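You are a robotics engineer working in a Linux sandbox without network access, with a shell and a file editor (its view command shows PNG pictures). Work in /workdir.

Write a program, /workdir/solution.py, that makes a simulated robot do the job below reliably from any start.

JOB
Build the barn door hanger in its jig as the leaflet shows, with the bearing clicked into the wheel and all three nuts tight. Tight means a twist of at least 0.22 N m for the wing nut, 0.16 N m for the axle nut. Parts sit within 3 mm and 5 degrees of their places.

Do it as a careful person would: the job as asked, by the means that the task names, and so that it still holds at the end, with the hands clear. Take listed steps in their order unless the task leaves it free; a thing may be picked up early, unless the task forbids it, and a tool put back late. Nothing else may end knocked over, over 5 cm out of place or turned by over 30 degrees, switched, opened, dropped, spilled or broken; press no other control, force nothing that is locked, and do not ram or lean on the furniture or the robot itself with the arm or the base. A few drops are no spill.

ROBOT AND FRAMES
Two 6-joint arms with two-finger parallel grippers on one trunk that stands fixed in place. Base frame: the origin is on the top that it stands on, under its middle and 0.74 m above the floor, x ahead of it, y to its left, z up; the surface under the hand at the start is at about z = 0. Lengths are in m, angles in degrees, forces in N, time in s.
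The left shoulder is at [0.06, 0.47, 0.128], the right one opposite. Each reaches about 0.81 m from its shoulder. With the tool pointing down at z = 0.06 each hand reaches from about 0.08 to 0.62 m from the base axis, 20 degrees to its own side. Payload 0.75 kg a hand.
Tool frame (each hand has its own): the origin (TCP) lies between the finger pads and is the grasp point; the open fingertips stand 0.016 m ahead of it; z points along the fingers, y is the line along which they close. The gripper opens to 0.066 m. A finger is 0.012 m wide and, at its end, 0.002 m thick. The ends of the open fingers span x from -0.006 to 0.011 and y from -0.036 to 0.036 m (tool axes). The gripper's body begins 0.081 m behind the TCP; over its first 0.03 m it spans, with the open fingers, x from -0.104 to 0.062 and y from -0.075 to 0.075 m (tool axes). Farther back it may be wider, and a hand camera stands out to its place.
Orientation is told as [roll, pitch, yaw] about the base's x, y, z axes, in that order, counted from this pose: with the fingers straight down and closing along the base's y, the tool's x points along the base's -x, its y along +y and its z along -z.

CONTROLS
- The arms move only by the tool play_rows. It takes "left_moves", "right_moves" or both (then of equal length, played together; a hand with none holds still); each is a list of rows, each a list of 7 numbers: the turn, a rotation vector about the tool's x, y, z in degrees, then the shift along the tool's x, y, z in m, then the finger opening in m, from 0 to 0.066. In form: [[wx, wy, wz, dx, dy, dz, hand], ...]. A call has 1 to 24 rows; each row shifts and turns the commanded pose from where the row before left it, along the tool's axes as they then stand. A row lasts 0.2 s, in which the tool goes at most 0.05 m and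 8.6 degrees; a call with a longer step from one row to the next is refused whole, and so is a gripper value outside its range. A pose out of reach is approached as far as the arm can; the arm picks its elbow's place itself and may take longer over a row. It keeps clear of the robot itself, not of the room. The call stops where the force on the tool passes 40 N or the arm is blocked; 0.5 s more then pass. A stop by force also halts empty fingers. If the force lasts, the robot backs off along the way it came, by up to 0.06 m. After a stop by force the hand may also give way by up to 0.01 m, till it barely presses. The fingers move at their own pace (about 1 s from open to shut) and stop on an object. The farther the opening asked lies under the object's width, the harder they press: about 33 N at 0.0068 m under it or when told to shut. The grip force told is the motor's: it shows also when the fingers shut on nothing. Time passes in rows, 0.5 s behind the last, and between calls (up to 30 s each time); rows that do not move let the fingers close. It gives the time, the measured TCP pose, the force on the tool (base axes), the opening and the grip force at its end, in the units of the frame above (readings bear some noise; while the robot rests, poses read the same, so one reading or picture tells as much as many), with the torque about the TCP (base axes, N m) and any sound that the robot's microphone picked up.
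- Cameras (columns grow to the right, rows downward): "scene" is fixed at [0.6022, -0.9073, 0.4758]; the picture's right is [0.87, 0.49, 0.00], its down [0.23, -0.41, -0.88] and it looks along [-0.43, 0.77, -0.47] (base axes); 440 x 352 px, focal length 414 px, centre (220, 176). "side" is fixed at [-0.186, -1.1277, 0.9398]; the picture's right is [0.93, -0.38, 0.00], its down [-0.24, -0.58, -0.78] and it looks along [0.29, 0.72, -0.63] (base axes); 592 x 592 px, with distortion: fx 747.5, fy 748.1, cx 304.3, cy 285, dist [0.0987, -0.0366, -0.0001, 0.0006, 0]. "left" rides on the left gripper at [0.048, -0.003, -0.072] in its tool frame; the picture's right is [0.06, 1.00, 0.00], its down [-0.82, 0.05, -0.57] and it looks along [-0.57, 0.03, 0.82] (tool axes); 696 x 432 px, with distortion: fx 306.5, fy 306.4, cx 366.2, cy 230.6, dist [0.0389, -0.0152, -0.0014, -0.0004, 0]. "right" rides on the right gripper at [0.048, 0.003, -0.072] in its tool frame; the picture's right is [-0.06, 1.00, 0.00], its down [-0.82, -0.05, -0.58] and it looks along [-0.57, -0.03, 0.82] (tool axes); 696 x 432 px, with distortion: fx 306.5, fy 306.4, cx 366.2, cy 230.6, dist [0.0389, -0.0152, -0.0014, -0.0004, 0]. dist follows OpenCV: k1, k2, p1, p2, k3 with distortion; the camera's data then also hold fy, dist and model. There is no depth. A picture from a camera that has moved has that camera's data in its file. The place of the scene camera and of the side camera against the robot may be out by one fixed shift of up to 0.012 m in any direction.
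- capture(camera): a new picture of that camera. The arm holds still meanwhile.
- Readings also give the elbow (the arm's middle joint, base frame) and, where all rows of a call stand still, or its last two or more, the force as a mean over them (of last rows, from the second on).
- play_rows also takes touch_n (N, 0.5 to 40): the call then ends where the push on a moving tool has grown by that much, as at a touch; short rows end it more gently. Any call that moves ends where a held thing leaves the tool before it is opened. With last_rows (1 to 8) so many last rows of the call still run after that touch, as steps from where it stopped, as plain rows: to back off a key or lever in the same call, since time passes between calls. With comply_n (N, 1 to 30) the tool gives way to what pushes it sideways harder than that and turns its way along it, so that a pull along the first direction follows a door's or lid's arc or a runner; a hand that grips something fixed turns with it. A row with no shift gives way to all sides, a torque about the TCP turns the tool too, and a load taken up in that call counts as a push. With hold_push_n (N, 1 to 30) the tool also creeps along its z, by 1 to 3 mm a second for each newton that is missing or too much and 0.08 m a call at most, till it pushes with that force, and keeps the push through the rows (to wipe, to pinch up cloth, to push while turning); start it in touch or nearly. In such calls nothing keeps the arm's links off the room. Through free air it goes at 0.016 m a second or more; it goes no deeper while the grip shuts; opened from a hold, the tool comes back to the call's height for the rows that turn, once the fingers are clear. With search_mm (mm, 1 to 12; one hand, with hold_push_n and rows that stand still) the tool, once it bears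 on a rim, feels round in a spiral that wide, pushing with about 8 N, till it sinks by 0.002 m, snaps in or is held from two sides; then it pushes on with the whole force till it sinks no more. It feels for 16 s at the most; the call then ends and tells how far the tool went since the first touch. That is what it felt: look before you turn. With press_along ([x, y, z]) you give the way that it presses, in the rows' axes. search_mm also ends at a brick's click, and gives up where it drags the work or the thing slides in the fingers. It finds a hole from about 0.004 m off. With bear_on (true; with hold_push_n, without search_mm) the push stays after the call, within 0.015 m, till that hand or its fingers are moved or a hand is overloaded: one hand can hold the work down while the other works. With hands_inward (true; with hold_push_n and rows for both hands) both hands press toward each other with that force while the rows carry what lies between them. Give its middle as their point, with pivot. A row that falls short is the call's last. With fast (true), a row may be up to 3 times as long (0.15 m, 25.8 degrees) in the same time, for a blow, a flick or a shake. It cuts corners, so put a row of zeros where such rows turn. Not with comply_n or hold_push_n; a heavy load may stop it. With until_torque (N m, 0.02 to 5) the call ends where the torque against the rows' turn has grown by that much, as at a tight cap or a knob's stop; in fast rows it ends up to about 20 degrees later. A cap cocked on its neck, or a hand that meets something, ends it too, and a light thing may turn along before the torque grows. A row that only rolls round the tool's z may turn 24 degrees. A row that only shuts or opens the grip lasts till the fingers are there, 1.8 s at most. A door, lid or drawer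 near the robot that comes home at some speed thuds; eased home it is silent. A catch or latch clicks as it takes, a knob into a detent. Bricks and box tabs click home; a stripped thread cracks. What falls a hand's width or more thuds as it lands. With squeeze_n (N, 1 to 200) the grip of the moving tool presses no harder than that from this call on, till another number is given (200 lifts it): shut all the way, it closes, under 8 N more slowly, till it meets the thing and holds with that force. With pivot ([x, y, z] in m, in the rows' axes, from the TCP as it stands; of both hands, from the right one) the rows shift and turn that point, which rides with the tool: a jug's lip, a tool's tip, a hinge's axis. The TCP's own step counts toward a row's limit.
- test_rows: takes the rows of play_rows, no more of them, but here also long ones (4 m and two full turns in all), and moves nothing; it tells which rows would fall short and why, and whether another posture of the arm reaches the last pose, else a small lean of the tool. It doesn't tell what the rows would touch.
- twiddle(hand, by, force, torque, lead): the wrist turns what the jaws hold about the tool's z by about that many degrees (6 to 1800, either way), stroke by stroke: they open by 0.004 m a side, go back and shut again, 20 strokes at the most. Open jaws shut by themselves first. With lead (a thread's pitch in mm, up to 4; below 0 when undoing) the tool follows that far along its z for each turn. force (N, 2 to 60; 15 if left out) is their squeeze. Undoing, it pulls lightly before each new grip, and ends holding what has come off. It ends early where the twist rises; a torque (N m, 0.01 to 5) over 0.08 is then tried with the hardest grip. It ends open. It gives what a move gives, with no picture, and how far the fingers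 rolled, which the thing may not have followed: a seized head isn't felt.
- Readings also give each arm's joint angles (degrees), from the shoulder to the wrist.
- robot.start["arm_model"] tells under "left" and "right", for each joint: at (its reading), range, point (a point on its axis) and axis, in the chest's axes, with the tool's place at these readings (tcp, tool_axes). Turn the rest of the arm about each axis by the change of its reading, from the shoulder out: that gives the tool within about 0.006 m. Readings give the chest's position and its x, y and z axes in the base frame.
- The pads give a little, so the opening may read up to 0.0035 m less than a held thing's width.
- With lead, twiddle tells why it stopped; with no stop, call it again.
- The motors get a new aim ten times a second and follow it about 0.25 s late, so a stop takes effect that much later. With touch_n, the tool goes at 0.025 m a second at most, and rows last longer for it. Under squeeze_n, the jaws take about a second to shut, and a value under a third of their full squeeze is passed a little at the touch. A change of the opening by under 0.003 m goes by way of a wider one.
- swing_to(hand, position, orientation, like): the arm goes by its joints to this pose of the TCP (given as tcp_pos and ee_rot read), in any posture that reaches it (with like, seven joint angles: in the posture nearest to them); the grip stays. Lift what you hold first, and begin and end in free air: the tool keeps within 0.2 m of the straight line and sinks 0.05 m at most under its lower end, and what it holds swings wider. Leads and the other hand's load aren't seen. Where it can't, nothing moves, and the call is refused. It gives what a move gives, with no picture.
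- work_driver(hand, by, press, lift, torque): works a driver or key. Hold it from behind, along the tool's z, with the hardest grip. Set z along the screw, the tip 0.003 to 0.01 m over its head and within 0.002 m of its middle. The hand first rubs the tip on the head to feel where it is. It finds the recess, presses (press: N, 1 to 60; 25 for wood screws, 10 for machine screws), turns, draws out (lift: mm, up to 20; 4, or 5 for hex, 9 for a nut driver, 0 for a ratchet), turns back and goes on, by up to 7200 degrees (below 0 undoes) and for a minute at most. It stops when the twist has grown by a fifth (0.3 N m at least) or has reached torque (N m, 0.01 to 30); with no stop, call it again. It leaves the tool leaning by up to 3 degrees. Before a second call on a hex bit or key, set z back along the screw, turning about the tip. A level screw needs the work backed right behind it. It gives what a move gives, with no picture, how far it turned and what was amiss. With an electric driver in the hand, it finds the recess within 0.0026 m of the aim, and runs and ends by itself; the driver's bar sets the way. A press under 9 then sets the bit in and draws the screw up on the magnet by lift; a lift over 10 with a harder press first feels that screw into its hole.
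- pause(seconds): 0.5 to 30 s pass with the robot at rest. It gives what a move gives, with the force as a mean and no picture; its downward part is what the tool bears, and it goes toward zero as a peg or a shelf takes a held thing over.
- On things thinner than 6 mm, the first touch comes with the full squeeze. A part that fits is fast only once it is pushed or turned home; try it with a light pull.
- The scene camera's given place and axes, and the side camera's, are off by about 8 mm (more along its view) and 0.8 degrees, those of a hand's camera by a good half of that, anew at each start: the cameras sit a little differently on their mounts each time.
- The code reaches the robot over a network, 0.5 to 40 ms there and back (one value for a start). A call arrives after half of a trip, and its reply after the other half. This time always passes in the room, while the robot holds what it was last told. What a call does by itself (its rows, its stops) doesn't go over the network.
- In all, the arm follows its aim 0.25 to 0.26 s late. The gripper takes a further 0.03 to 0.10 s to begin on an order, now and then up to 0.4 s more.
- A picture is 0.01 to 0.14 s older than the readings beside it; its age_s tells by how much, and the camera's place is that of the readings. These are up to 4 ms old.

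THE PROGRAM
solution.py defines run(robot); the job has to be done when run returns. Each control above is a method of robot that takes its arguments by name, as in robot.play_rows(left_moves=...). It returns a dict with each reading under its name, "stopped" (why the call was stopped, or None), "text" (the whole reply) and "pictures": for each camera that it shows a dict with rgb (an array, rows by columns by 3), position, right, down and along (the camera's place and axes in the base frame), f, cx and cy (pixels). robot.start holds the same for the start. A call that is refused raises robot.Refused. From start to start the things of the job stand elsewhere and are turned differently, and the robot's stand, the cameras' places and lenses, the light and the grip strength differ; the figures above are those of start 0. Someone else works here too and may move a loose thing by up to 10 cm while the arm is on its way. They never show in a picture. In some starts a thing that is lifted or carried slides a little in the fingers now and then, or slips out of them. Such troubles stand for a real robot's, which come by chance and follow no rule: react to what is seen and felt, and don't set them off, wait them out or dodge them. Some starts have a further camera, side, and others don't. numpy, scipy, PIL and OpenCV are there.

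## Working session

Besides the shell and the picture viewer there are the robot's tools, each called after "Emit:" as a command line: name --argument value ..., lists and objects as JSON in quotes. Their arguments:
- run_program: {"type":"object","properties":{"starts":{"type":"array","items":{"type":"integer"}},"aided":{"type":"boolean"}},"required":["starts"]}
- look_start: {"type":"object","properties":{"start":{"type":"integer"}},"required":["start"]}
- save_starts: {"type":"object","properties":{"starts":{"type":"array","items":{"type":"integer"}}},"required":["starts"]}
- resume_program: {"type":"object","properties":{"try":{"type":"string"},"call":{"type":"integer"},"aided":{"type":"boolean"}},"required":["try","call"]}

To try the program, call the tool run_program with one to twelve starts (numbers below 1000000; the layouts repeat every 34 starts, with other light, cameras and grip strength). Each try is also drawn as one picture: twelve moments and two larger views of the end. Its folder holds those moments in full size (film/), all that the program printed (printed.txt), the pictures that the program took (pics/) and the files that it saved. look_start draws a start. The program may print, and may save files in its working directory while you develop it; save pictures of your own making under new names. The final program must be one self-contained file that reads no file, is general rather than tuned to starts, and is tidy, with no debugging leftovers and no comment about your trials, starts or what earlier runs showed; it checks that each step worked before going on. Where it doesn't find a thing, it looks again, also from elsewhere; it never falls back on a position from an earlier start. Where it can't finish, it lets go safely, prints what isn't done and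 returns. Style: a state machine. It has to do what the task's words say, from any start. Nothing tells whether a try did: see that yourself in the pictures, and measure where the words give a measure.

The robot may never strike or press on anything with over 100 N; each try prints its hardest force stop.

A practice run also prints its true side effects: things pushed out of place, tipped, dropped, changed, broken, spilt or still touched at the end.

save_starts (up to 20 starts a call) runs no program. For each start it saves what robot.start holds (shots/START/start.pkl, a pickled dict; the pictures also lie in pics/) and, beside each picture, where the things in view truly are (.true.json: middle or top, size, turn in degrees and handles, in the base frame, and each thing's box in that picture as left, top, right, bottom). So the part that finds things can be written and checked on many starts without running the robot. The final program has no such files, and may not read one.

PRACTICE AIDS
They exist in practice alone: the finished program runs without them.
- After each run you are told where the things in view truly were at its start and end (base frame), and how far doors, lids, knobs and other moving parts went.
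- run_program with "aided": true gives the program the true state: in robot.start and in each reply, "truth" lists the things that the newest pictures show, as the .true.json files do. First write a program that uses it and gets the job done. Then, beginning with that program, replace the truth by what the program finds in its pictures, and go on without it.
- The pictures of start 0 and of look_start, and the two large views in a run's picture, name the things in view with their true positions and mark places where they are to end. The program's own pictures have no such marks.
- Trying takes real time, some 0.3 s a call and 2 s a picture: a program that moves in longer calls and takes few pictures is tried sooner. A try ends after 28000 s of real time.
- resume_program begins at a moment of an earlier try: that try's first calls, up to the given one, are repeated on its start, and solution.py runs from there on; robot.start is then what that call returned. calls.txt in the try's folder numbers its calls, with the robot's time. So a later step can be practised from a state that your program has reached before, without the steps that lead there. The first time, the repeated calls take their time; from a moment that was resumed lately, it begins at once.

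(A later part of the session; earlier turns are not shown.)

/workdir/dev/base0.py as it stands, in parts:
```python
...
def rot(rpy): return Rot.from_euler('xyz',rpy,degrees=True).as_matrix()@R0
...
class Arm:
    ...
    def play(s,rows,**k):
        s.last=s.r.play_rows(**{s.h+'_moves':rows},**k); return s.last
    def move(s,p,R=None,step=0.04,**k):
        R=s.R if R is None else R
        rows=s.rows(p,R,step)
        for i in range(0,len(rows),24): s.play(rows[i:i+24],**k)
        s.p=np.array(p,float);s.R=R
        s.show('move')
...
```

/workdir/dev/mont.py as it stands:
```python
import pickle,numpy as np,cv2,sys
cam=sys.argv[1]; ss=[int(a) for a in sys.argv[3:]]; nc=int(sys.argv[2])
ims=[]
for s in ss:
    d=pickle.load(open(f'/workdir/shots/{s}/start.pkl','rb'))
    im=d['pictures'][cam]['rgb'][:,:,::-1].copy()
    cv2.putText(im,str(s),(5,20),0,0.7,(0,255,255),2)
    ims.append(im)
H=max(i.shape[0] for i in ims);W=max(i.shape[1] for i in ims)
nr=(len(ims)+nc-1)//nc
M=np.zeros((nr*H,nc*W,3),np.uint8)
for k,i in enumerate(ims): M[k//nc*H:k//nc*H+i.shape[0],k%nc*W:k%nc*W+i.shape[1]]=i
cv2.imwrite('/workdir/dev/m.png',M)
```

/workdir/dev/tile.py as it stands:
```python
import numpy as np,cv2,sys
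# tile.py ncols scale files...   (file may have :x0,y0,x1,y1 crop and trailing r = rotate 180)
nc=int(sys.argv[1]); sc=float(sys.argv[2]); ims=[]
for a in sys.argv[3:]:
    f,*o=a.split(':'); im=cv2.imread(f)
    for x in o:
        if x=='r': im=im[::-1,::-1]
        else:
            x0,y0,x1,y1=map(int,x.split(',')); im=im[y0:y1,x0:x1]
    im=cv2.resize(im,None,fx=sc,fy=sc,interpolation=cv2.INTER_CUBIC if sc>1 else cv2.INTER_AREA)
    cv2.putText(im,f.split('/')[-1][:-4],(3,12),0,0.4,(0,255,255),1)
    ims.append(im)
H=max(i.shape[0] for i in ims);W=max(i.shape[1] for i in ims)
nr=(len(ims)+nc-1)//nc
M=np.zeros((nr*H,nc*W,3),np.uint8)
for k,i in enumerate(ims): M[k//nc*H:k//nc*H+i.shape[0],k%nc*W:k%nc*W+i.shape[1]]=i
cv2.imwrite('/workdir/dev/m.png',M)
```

View /workdir/dev/m.png

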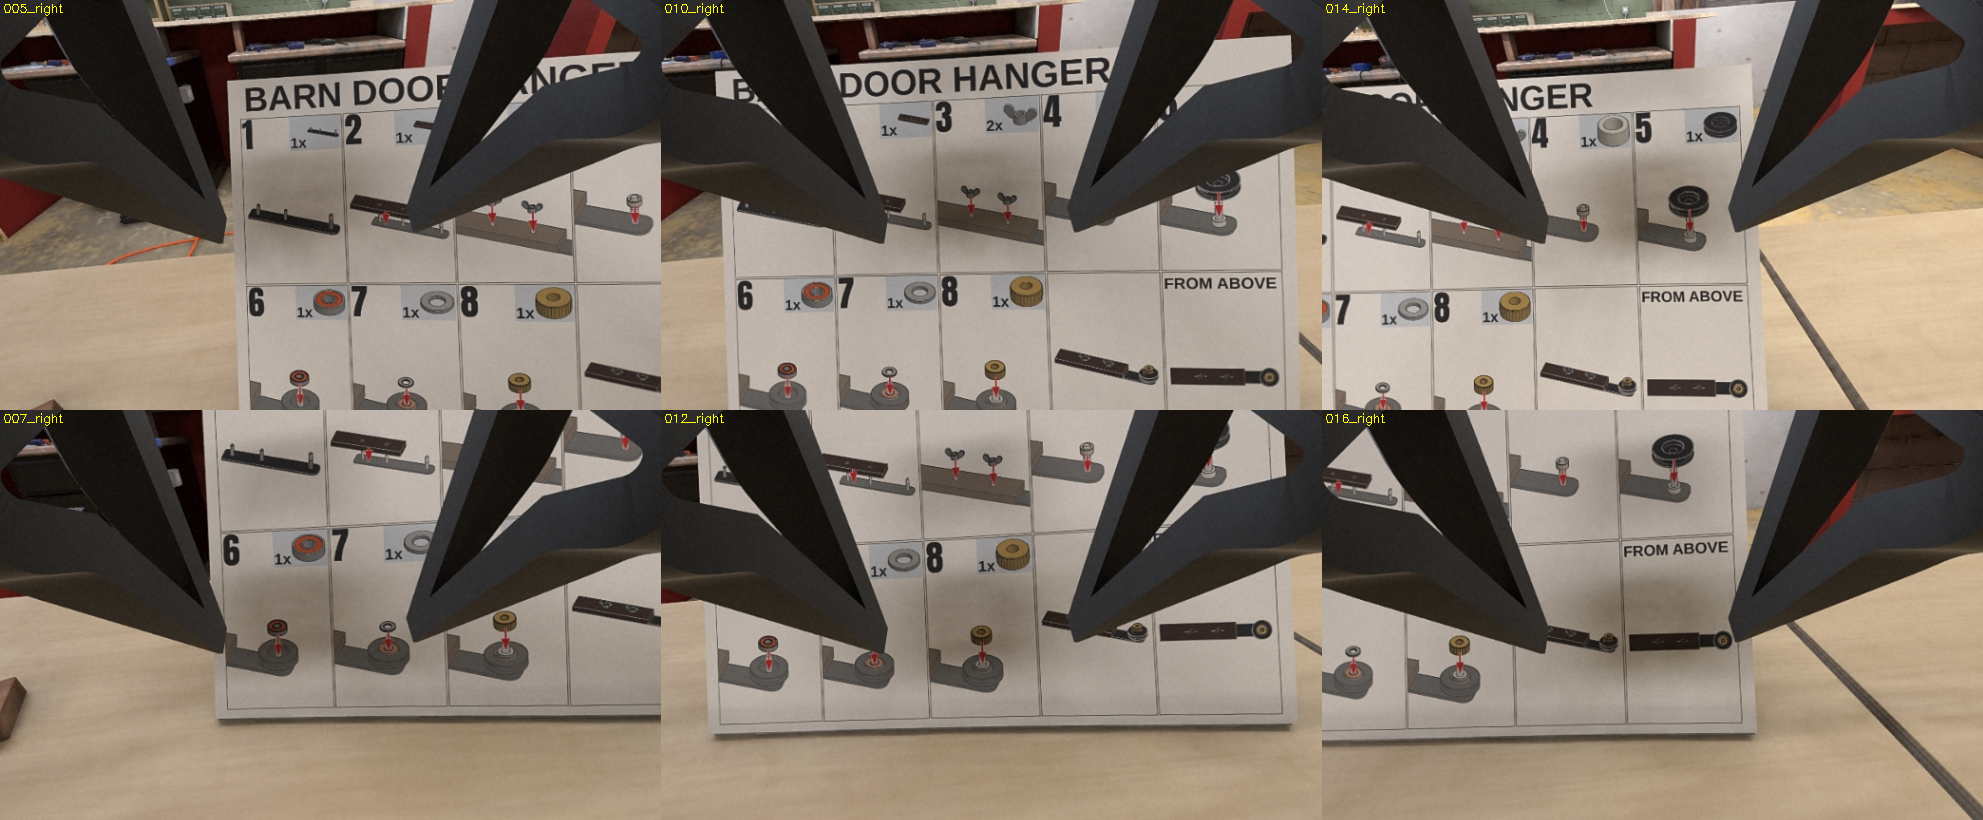

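```bash
cd /workdir && cat dev/base0.py > solution.py; cat >> solution.py <<'E'
def run(robot):
    a=Arm(robot,'right'); b=Arm(robot,'left')
    T={t['name']:t for t in robot.start['truth']}
    log=[]
    def cap(arm,tag):
        c=robot.capture(camera=arm.h); log.append((tag,arm.h,c['pictures'][arm.h],{k:v for k,v in arm.last.items() if k!='pictures'}))
    a.move([0.40,-0.56,0.14],rot([0,-25,0]))
    a.move([0.425,-0.56,0.10],rot([0,-25,0])); cap(a,'leaf')
    a.move([0.35,-0.45,0.15],rot([0,0,0]))
    for n in ('ball bearing','washer','spacer','axle nut','roller wheel'):
        c=np.array(T[n]['centre'])
        yaw=0 if n!='roller wheel' else 70
        a.move([c[0],c[1],0.12],rot([0,0,yaw]))
        a.move([c[0],c[1],c[2]+0.04],rot([0,0,yaw])); cap(a,n)
        R=rot([0,25,yaw])
        a.move(c+[0,0,0.0]-R[:,2]*0.035,R); cap(a,n+' top')
        a.move([c[0],c[1],0.12],rot([0,0,yaw]))
    a.move([0.195,-0.2,0.12],rot([0,0,0]))
    a.move([0.195,-0.2,0.09],rot([0,0,0])); cap(a,'axle')
    a.move([0.195,-0.2,0.09],rot([0,0,90])); cap(a,'axle90')
    a.move([0.195,-0.03,0.09],rot([0,0,0])); cap(a,'bolts')
    a.move([0.195,-0.1,0.12],rot([0,35,0])); cap(a,'jigtop')
    for g in (0.045,0.03,0.015,0.0):
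        a.g=g; a.play([[0,0,0,0,0,0,g]]); cap(a,'g%.3f'%g)
    a.move([0.25,-0.35,0.2],rot([0,0,0]))
    for t in robot.start['truth']:
        if t['name']=='wing nut':
            c=np.array(t['centre']); yaw=-20
            b.move([c[0],c[1],0.12],rot([0,0,yaw]))
            b.move([c[0],c[1],c[2]+0.04],rot([0,0,yaw])); cap(b,'wing')
            R=rot([0,25,yaw])
            b.move(c+[0,0,0.0]-R[:,2]*0.04,R); cap(b,'wing top')
            b.move([c[0],c[1],0.12],rot([0,0,yaw]))
    c=np.array(T['door stile']['centre'])
    b.move([c[0],c[1],0.12],rot([0,0,25]))
    b.move([c[0],c[1],0.11],rot([0,0,25])); cap(b,'stile')
    b.move([c[0]+0.03,c[1]+0.015,0.08],rot([0,25,25])); cap(b,'stile top')
    pickle.dump(log,open('log.pkl','wb'))
E
```

```text
(no output)
```

Emit:
run_program --starts '[0]' --aided true

```text
start 0: the program ran to its end; ended at 61 s after 69 calls; force stops 0; side effects: none; picture: runs/005_start0/film.png
truly, at the start (base frame, m): door stile middle [0.427, 0.069, 0.01], turned 115.0 degrees; spacer middle [0.222, -0.354, 0.005], turned -58.0 degrees; roller wheel middle [0.051, -0.293, 0.008], turned -180.0 degrees; washer middle [0.195, -0.425, 0.015], turned -90.0 degrees; wing nut middle [0.184, 0.324, 0.01], turned 31.0 degrees; wing nut middle [0.139, 0.135, 0.01], turned -94.0 degrees; ball bearing middle [0.291, -0.438, 0.005], turned -31.0 degrees; axle nut middle [0.115, -0.185, 0.007], turned -89.0 degrees; hanger strap middle [0.195, -0.099, 0.039], turned -90.0 degrees; leaflet middle [0.52, -0.419, 0.133], turned -96.0 degrees
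truly, at the end (base frame, m): door stile middle [0.427, 0.069, 0.01], turned 115.0 degrees; spacer middle [0.222, -0.354, 0.005], turned -58.0 degrees; roller wheel middle [0.051, -0.293, 0.008], turned -180.0 degrees; washer middle [0.195, -0.425, 0.015], turned -90.0 degrees; wing nut middle [0.184, 0.324, 0.01], turned 31.0 degrees; wing nut middle [0.139, 0.135, 0.01], turned -94.0 degrees; ball bearing middle [0.291, -0.438, 0.005], turned -31.0 degrees; axle nut middle [0.115, -0.185, 0.007], turned -89.0 degrees; hanger strap middle [0.195, -0.099, 0.039], turned -90.0 degrees; leaflet middle [0.52, -0.419, 0.133], turned -96.0 degrees
.4, -2.3, -0.4] T [0.07, -0.11, -0.06] g 0.0659 0.0 stop None []
move right t 38.7 cmd [ 0.195 -0.03   0.09 ] [0. 0. 0.] meas [0.1989, -0.0361, 0.0866] [-1.1, -0.2, -0.5] F [-4.1, -14.1, -1.5] T [0.29, -0.12, -0.15] g 0.0659 0.0 stop None []
move right t 39.6 cmd [ 0.195 -0.1    0.12 ] [ 0. 35.  0.] meas [0.1989, -0.0439, 0.0884] [-1.1, 6.8, -0.4] F [3.1, 9.3, -0.1] T [0.07, -0.11, -0.08] g 0.0659 0.1 stop None []
move right t 45.5 cmd [ 0.25 -0.35  0.2 ] [0. 0. 0.] meas [0.2098, -0.29, 0.1927] [0.1, -27.6, -0.1] F [2.1, 5.3, 3.5] T [0.13, 0.12, 0.04] g 0.0 25.7 stop None []
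move left t 47.8 cmd [0.184 0.324 0.12 ] [  0.   0. -20.] meas [0.1858, 0.322, 0.1214] [-0.6, -0.6, -19.9] F [2.9, -6.7, 3.2] T [0.13, 0.05, 0.08] g 0.0659 0.1 stop None []
move left t 48.7 cmd [0.184 0.324 0.05 ] [  0.   0. -20.] meas [0.1856, 0.322, 0.0533] [-1.0, -1.1, -20.1] F [0.6, -2.1, 4.0] T [0.05, -0.03, -0.03] g 0.0659 0.1 stop None []
move left t 50.0 cmd [0.1999 0.3182 0.0463] [  0.  25. -20.] meas [0.1972, 0.318, 0.0461] [-0.6, 24.5, -20.6] F [-6.5, 3.9, -0.2] T [0.01, -0.1, 0.03] g 0.0659 0.0 stop None []
move left t 51.4 cmd [0.184 0.324 0.12 ] [  0.   0. -20.] meas [0.186, 0.3235, 0.1205] [-0.9, -0.2, -19.9] F [5.3, -4.1, 2.6] T [0.0, 0.08, -0.08] g 0.0659 0.0 stop None []
move left t 52.9 cmd [0.139 0.135 0.12 ] [  0.   0. -20.] meas [0.1405, 0.1408, 0.1208] [-0.1, -0.3, -20.0] F [-0.6, 9.0, -1.8] T [-0.09, 0.05, -0.08] g 0.0659 0.1 stop None []
move left t 53.8 cmd [0.139 0.135 0.05 ] [  0.   0. -20.] meas [0.1422, 0.1331, 0.0559] [-0.7, -0.8, -19.8] F [1.3, -1.3, 3.4] T [0.05, 0.05, -0.03] g 0.0659 0.1 stop None []
move left t 55.1 cmd [0.1549 0.1292 0.0463] [  0.  25. -20.] meas [0.1542, 0.1303, 0.0487] [-0.1, 24.1, -20.0] F [-4.0, 7.6, 0.4] T [-0.02, -0.1, 0.02] g 0.0659 0.2 stop None []
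move left t 56.5 cmd [0.139 0.135 0.12 ] [  0.   0. -20.] meas [0.1416, 0.133, 0.1196] [-0.1, 0.0, -20.0] F [3.7, -9.0, 1.3] T [-0.01, 0.05, -0.06] g 0.0659 0.0 stop None []
move left t 58.6 cmd [0.427 0.069 0.12 ] [ 0.  0. 25.] meas [0.4267, 0.069, 0.1206] [-0.1, 0.1, 24.5] F [-12.4, 13.2, -3.9] T [-0.01, -0.07, -0.11] g 0.0659 0.2 stop None []
move left t 59.3 cmd [0.427 0.069 0.11 ] [ 0.  0. 25.] meas [0.4283, 0.0666, 0.116] [-0.7, 0.0, 24.7] F [0.4, -0.6, 2.5] T [0.07, -0.04, -0.1] g 0.0659 0.1 stop None []
move left t 60.8 cmd [0.457 0.084 0.08 ] [ 0. 25. 25.] meas [0.4572, 0.0822, 0.0809] [-0.3, 25.5, 24.7] F [-8.8, 5.6, 0.7] T [-0.06, -0.16, -0.01] g 0.0659 0.1 stop None []
```

```bash
cd /workdir/runs/005_start0; ls; python3 -c "
import pickle
L=pickle.load(open('log.pkl','rb'))
for tag,h,p,r in L:
    ex={k:v for k,v in r.items() if not (k.startswith('left_') or k.startswith('right_') or k in('text','truth','clock','chest position','chest axes','stopped') or 'allow' in k)}
    print(tag,r[h+'_tcp_pos'],r[h+'_ee_rot'],ex)
"; cd pics; python3 /workdir/dev/tile.py 4 1.4 $(ls *right.png | sed -n '2,13p' | sed 's/$/:206,80,526,320/')
```

```text
calls.txt
film
film.png
log.pkl
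pics
printed.txt
solution.py
leaf [0.4259, -0.5595, 0.0996] [0.9, -25.1, -0.9] {}
ball bearing [0.2938, -0.4365, 0.0478] [0.5, -0.8, -0.1] {}
ball bearing top [0.3037, -0.4344, 0.0363] [0.3, 24.7, 0.3] {}
washer [0.1977, -0.4236, 0.0568] [0.6, -0.7, -0.2] {}
washer top [0.2073, -0.4238, 0.0454] [0.1, 24.8, 0.3] {}
spacer [0.224, -0.3516, 0.0504] [0.5, -0.5, 0.0] {}
spacer top [0.2347, -0.354, 0.037] [0.0, 24.6, -0.1] {}
axle nut [0.1179, -0.1827, 0.0493] [0.4, -0.8, 0.0] {}
axle nut top [0.1306, -0.1879, 0.0379] [-0.4, 24.2, -0.3] {}
roller wheel [0.0539, -0.2906, 0.05] [-0.7, -0.7, 70.0] {}
roller wheel top [0.0595, -0.2817, 0.0375] [-1.1, 24.7, 69.6] {}
axle [0.1973, -0.1992, 0.0911] [0.1, -0.7, 0.5] {}
axle90 [0.1972, -0.2006, 0.0895] [-0.5, 0.2, 89.6] {}
bolts [0.1989, -0.0361, 0.0866] [-1.1, -0.2, -0.5] {}
jigtop [0.1989, -0.0439, 0.0884] [-1.1, 6.8, -0.4] {'right hand out of reach, approached as far as the arm can': 'row 2 (row 2: the arm would meet the other arm; short by 0.015 m and 7.0 degrees)'}
g0.045 [0.1978, -0.0442, 0.0883] [-1.1, 7.1, -0.4] {}
g0.030 [0.1977, -0.0447, 0.0885] [-1.2, 7.2, -0.4] {}
g0.015 [0.1982, -0.045, 0.0884] [-1.3, 7.0, -0.3] {}
g0.000 [0.1972, -0.0448, 0.0887] [-1.1, 7.3, -0.3] {}
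wing [0.1856, 0.322, 0.0533] [-1.0, -1.1, -20.1] {}
wing top [0.1972, 0.318, 0.0461] [-0.6, 24.5, -20.6] {}
wing [0.1422, 0.1331, 0.0559] [-0.7, -0.8, -19.8] {}
wing top [0.1542, 0.1303, 0.0487] [-0.1, 24.1, -20.0] {}
stile [0.4283, 0.0666, 0.116] [-0.7, 0.0, 24.7] {}
stile top [0.4572, 0.0822, 0.0809] [-0.3, 25.5, 24.7] {}
```

View /workdir/dev/m.png

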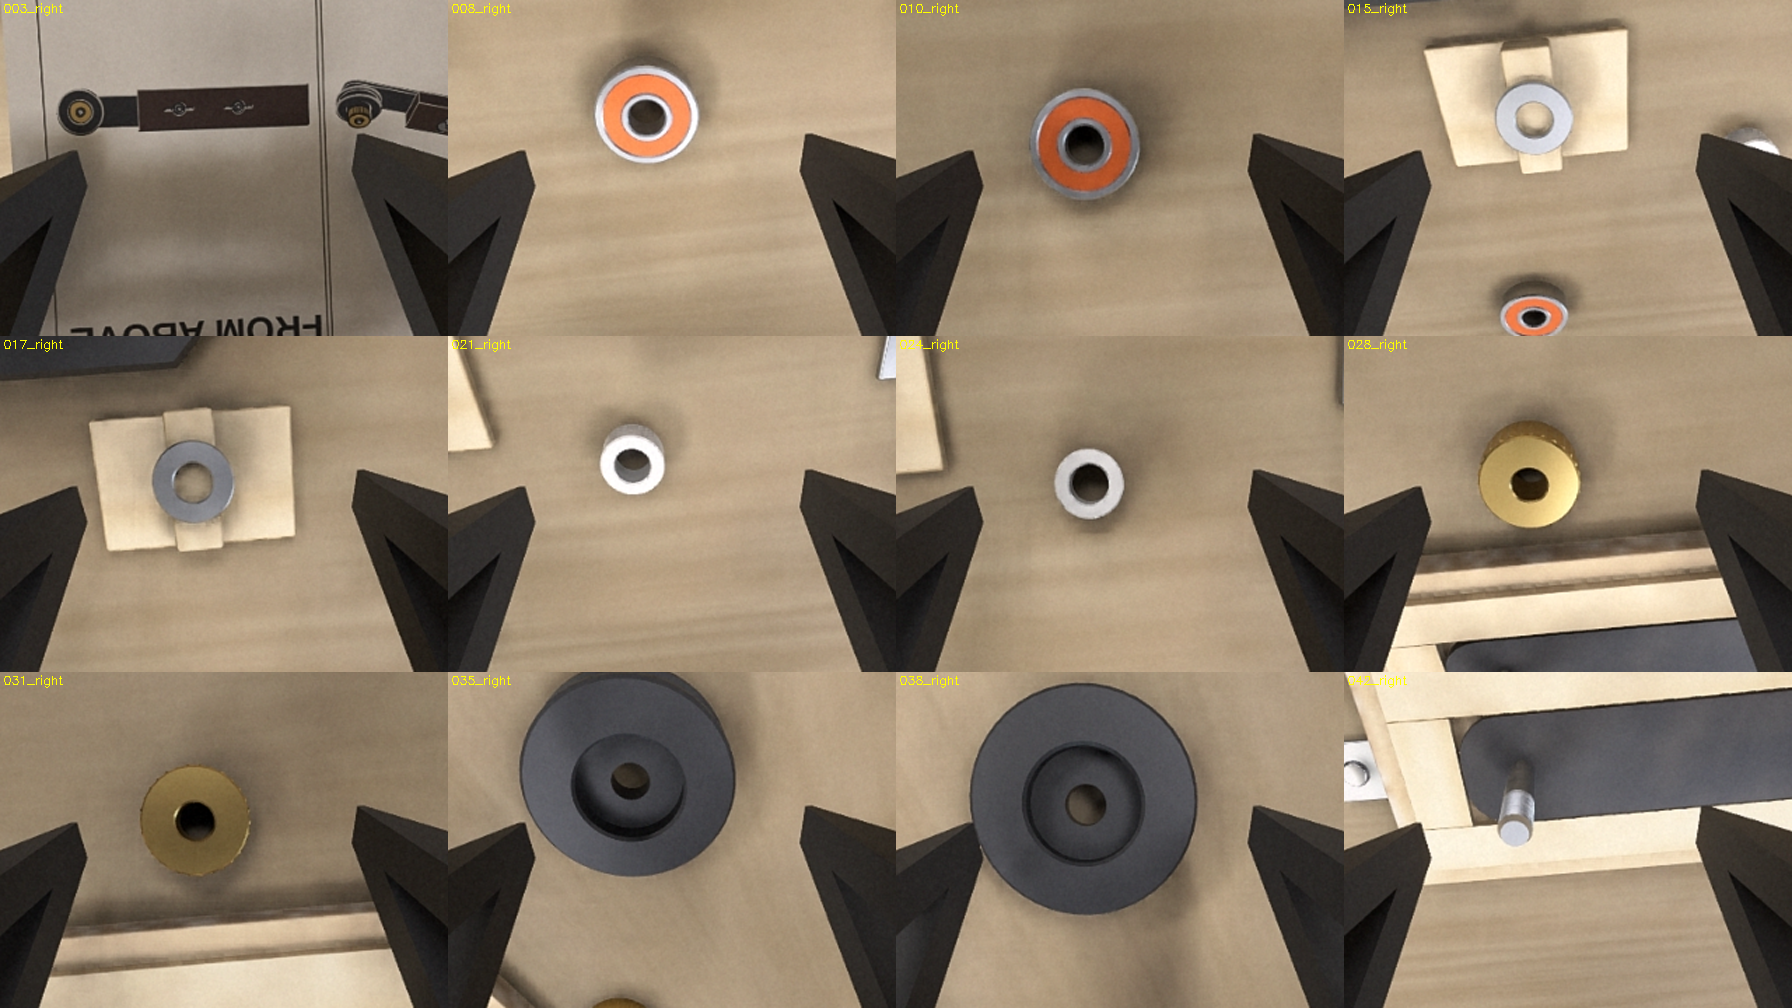

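```bash
cd /workdir/runs/005_start0/pics; ls *.png | tr '\n' ' '; R=($(ls *right.png)); L=($(ls *left.png)); python3 /workdir/dev/tile.py 3 0.95 ${R[13]} ${R[14]} ${R[17]} ${R[19]} ${L[1]} ${L[2]} ${L[3]} ${L[5]} ${L[6]}
```

```text
000_left.png 000_right.png 000_scene.png 000_side.png 003_right.png 008_right.png 010_right.png 015_right.png 017_right.png 021_right.png 024_right.png 028_right.png 031_right.png 035_right.png 038_right.png 042_right.png 045_right.png 047_right.png 049_right.png 052_right.png 054_right.png 056_right.png 058_right.png 063_left.png 065_left.png 070_left.png 072_left.png 077_left.png 079_left.png 
```

View /workdir/dev/m.png

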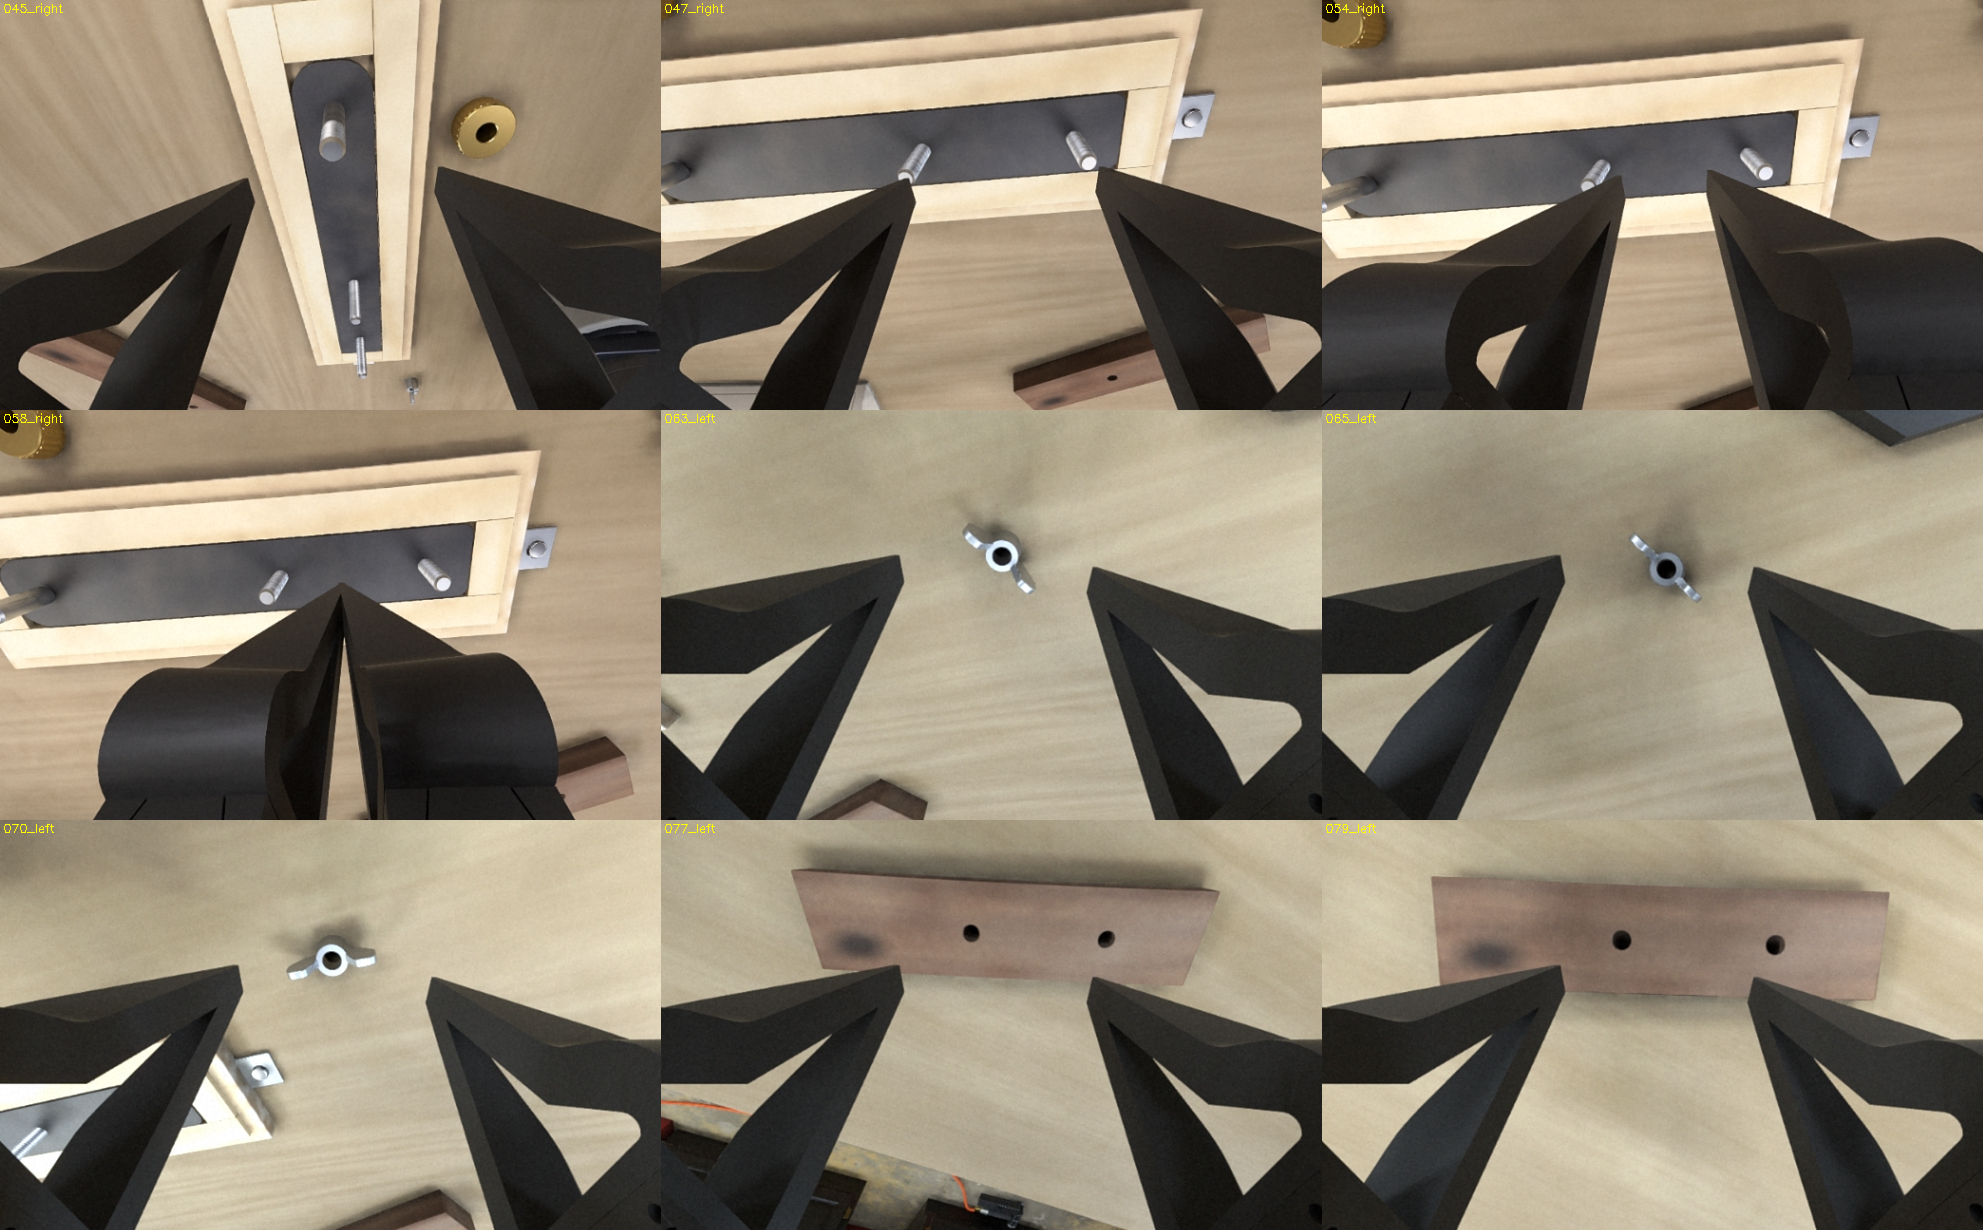

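```bash
cd /workdir/dev; cat > fing0.py <<'E'
import pickle,numpy as np,cv2
from base0 import *
np.set_printoptions(suppress=True,linewidth=160)
out=[]
for h in ('left','right'):
    acc=0
    for s in range(40):
        d=pickle.load(open(f'/workdir/shots/{s}/start.pkl','rb'))
        p=d['pictures'][h]; R=rot(d[h+'_ee_rot']); t=np.array(d[h+'_tcp_pos'])
        if s<5: print(h,s,(R.T@(p['position']-t)*1000).round(1),(R.T@p['right']).round(3),(R.T@p['along']).round(3),p['f'],p['fy'],p['cx'],p['cy'],p['dist'])
        g=p['rgb'].max(2); acc=acc+(g<75)*1.
    out.append(acc/40*255)
cv2.imwrite('m.png',np.hstack(out))
E
python3 fing0.py; cp m.png m1.png; python3 mont.py right 4 1 2 5 6 9 11 13 14 17 19 22 26 28 30 33 34; python3 -c "
import cv2;m=cv2.imread('m.png');m=cv2.resize(m,None,fx=.5,fy=.5,interpolation=cv2.INTER_AREA);a=cv2.imread('m1.png');cv2.imwrite('m.png',cv2.vconcat([a,m]))"
```

```text
left 0 [ 46.8  -3.2 -71.9] [0.06  0.998 0.002] [-0.574  0.033  0.818] 306.5 306.4 366.2 230.6 [ 0.0389 -0.0152 -0.0014 -0.0004  0.    ]
left 1 [ 46.7  -3.5 -71.6] [ 0.059  0.998 -0.   ] [-0.575  0.034  0.817] 306.5 306.4 366.2 230.6 [ 0.0389 -0.0152 -0.0014 -0.0004  0.    ]
left 2 [ 47.9  -2.  -71.7] [0.059 0.998 0.002] [-0.576  0.032  0.817] 306.5 306.4 366.2 230.6 [ 0.0389 -0.0152 -0.0014 -0.0004  0.    ]
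left 3 [ 47.1  -3.5 -71.9] [ 0.06   0.998 -0.   ] [-0.574  0.035  0.818] 306.5 306.4 366.2 230.6 [ 0.0389 -0.0152 -0.0014 -0.0004  0.    ]
left 4 [ 46.8  -2.3 -71.7] [ 0.061  0.998 -0.001] [-0.574  0.036  0.818] 306.5 306.4 366.2 230.6 [ 0.0389 -0.0152 -0.0014 -0.0004  0.    ]
right 0 [ 47.4   2.9 -71.5] [-0.06   0.998  0.002] [-0.575 -0.036  0.818] 306.5 306.4 366.2 230.6 [ 0.0389 -0.0152 -0.0014 -0.0004  0.    ]
right 1 [ 46.7   3.  -70.5] [-0.061  0.998  0.   ] [-0.575 -0.035  0.817] 306.5 306.4 366.2 230.6 [ 0.0389 -0.0152 -0.0014 -0.0004  0.    ]
right 2 [ 47.6   3.2 -71.5] [-0.06   0.998  0.003] [-0.575 -0.037  0.817] 306.5 306.4 366.2 230.6 [ 0.0389 -0.0152 -0.0014 -0.0004  0.    ]
right 3 [ 47.2   2.8 -71.6] [-0.061  0.998 -0.001] [-0.574 -0.034  0.818] 306.5 306.4 366.2 230.6 [ 0.0389 -0.0152 -0.0014 -0.0004  0.    ]
right 4 [ 47.6   3.1 -71.3] [-0.059  0.998 -0.   ] [-0.573 -0.034  0.819] 306.5 306.4 366.2 230.6 [ 0.0389 -0.0152 -0.0014 -0.0004  0.    ][ WARN:0@0.884] global loadsave.cpp:1063 imwrite_ Unsupported depth image for selected encoder is fallbacked to CV_8U.
```

View /workdir/dev/m.png

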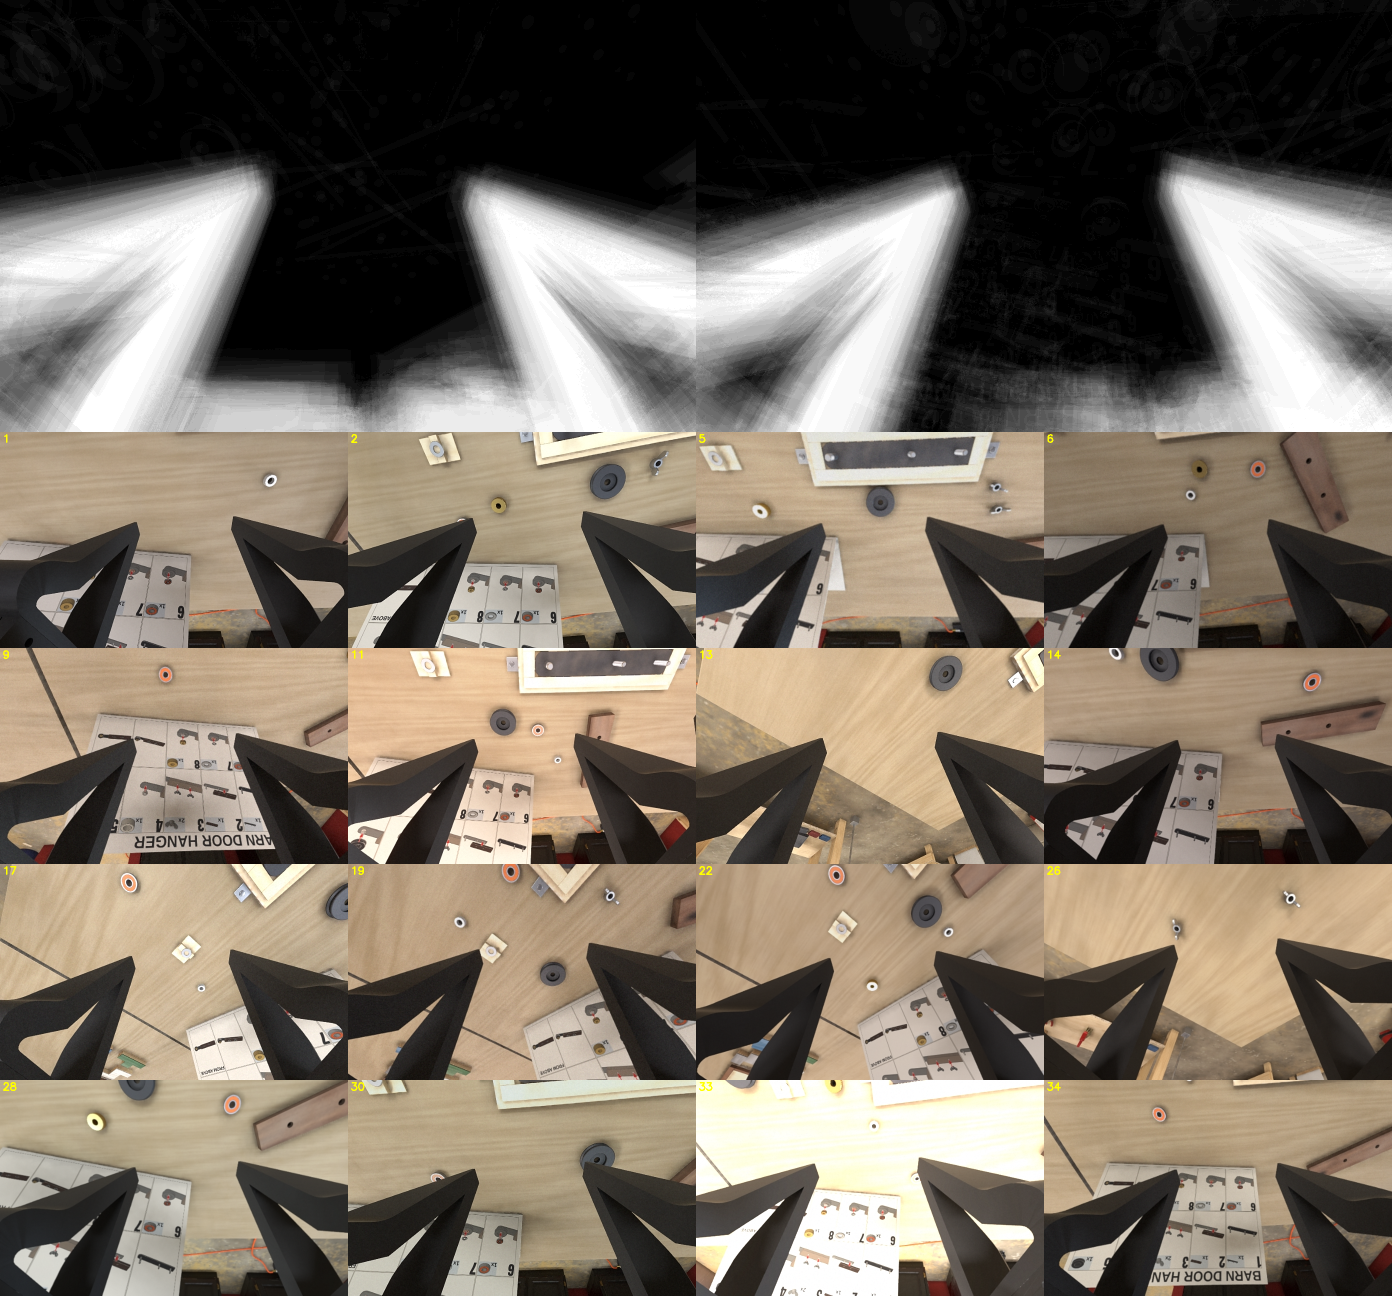

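Emit:
save_starts --starts '[40,41,42,43,44,45,46,47,48,49,50,51,52,53,54,55,56,60,63,67]'

```text
shots/40: start.pkl, pics/000_scene.true.json, pics/000_right.true.json, pics/000_left.true.json, pics/000_side.true.json
shots/41: start.pkl, pics/000_scene.true.json, pics/000_right.true.json, pics/000_left.true.json, pics/000_side.true.json
shots/42: start.pkl, pics/000_scene.true.json, pics/000_right.true.json, pics/000_left.true.json, pics/000_side.true.json
shots/43: start.pkl, pics/000_scene.true.json, pics/000_right.true.json, pics/000_left.true.json, pics/000_side.true.json
shots/44: start.pkl, pics/000_scene.true.json, pics/000_right.true.json, pics/000_left.true.json, pics/000_side.true.json
shots/45: start.pkl, pics/000_scene.true.json, pics/000_right.true.json, pics/000_left.true.json, pics/000_side.true.json
shots/46: start.pkl, pics/000_scene.true.json, pics/000_right.true.json, pics/000_left.true.json, pics/000_side.true.json
shots/47: start.pkl, pics/000_scene.true.json, pics/000_right.true.json, pics/000_left.true.json, pics/000_side.true.json
shots/48: start.pkl, pics/000_scene.true.json, pics/000_right.true.json, pics/000_left.true.json, pics/000_side.true.json
shots/49: start.pkl, pics/000_scene.true.json, pics/000_right.true.json, pics/000_left.true.json, pics/000_side.true.json
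shots/50: start.pkl, pics/000_scene.true.json, pics/000_right.true.json, pics/000_left.true.json, pics/000_side.true.json
shots/51: start.pkl, pics/000_scene.true.json, pics/000_right.true.json, pics/000_left.true.json, pics/000_side.true.json
shots/52: start.pkl, pics/000_scene.true.json, pics/000_right.true.json, pics/000_left.true.json, pics/000_side.true.json
shots/53: start.pkl, pics/000_scene.true.json, pics/000_right.true.json, pics/000_left.true.json, pics/000_side.true.json
shots/54: start.pkl, pics/000_scene.true.json, pics/000_right.true.json, pics/000_left.true.json, pics/000_side.true.json
shots/55: start.pkl, pics/000_scene.true.json, pics/000_right.true.json, pics/000_left.true.json, pics/000_side.true.json
shots/56: start.pkl, pics/000_scene.true.json, pics/000_right.true.json, pics/000_left.true.json, pics/000_side.true.json
shots/60: start.pkl, pics/000_scene.true.json, pics/000_right.true.json, pics/000_left.true.json, pics/000_side.true.json
shots/63: start.pkl, pics/000_scene.true.json, pics/000_right.true.json, pics/000_left.true.json, pics/000_side.true.json
shots/67: start.pkl, pics/000_scene.true.json, pics/000_right.true.json, pics/000_left.true.json, pics/000_side.true.json
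```

```bash
cd /workdir/dev; python3 - <<'E'
import pickle,numpy as np,os
o=[]
for s in sorted(map(int,os.listdir('../shots'))):
    d=pickle.load(open(f'/workdir/shots/{s}/start.pkl','rb'))
    o.append(f"{s}:"+'/'.join(','.join(map(str,np.median(d['pictures'][h]['rgb'][:150].reshape(-1,3),0).astype(int))) for h in('left','right'))+('' if 'side' in d['pictures'] else ' NOSIDE'))
print('  '.join(o))
for s in (7,13,17,19,22,26,29,33):
    d=pickle.load(open(f'/workdir/shots/{s}/start.pkl','rb'))
    print(s,d['left_tcp_pos'],d['right_tcp_pos'],d['left_ee_rot'],d['chest position'])
E
python3 tile.py 4 0.72 ../shots/33/pics/000_{left,right}.png ../shots/{13,26,29,19,17,33}/pics/000_side.png
```

```text
0:193,183,157/191,168,138  1:181,162,138/177,157,132  2:169,152,123/177,161,133  3:176,153,128/154,137,115  4:169,150,121/149,133,105  5:206,187,156/191,169,142  6:154,132,107/135,118,96  7:168,151,125/193,169,137  8:160,138,111/209,175,141  9:169,147,121/194,167,138  10:181,151,121/186,155,121  11:238,198,155/229,191,152  12:170,149,123/197,168,135  13:160,136,103/218,188,150  14:170,148,126/166,143,117  15:229,210,178/199,175,142  16:185,165,139/195,170,136  17:128,116,100/204,182,151  18:216,194,164/229,199,165  19:162,144,121/178,152,124  20:165,138,107/135,115,88  21:197,169,139/168,149,129  22:158,139,116/179,154,125  23:180,159,134/197,181,158  24:181,153,117/177,154,116  25:188,165,136/206,176,144  26:231,195,155/205,175,139  27:185,164,132/182,157,124  28:174,150,121/187,172,142  29:144,125,102/152,135,112  30:201,184,147/182,165,133  31:253,217,179/221,190,158  32:174,148,118/176,147,117  33:174,156,125/255,255,238  34:152,132,104/180,158,126  35:194,164,135/188,165,139  36:185,158,129/179,157,128  37:202,174,145/198,174,141  38:171,151,127/217,197,165  39:198,176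,149/199,174,145  40:183,172,150/174,157,134  41:154,140,120/211,176,134  42:204,183,151/162,147,122  43:164,152,130/165,151,125  44:203,172,142/192,167,140  45:174,156,129/171,152,124  46:200,170,138/226,210,175  47:139,129,108/165,140,111  48:231,210,169/216,188,148  49:175,162,140/150,130,109  50:187,167,137/188,169,143  51:137,117,96/144,123,98  52:191,173,139/194,165,129  53:156,134,109/226,190,150  54:209,178,147/197,168,137  55:173,154,135/188,158,129  56:137,123,99/216,185,143  60:151,129,102/172,148,117  63:207,180,146/202,176,145  67:225,188,150/194,164,128
7 [0.3945, 0.4711, 0.2024] [0.3054, -0.3246, 0.3158] [0.1, 1.1, 0.1] [-0.0001, -0.0, 0.1278]
13 [0.3943, 0.4685, 0.202] [0.3098, -0.482, 0.3028] [0.1, 1.2, -0.2] [0.0, 0.0, 0.128]
17 [0.3956, 0.4698, 0.2499] [0.2738, -0.4286, 0.2583] [0.1, 1.1, -0.3] [-0.0, -0.0001, 0.1281]
19 [0.3951, 0.4704, 0.2409] [0.2836, -0.3487, 0.2489] [0.1, 1.2, 0.3] [-0.0, -0.0003, 0.1282]
22 [0.3958, 0.4694, 0.2761] [0.3296, -0.3554, 0.2833] [0.0, 1.1, -0.2] [-0.0001, -0.0, 0.1278]
26 [0.3408, 0.0873, 0.2183] [0.3664, -0.1997, 0.2199] [1.0, 0.8, -0.5] [-0.0001, 0.0001, 0.1281]
29 [0.3991, 0.3183, 0.2198] [0.3463, -0.059, 0.218] [0.6, 1.1, -0.1] [0.0001, 0.0001, 0.1281]
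33 [0.3405, 0.0918, 0.2567] [0.2959, -0.193, 0.2876] [1.0, 0.8, -0.5] [0.0, 0.0, 0.128]
```

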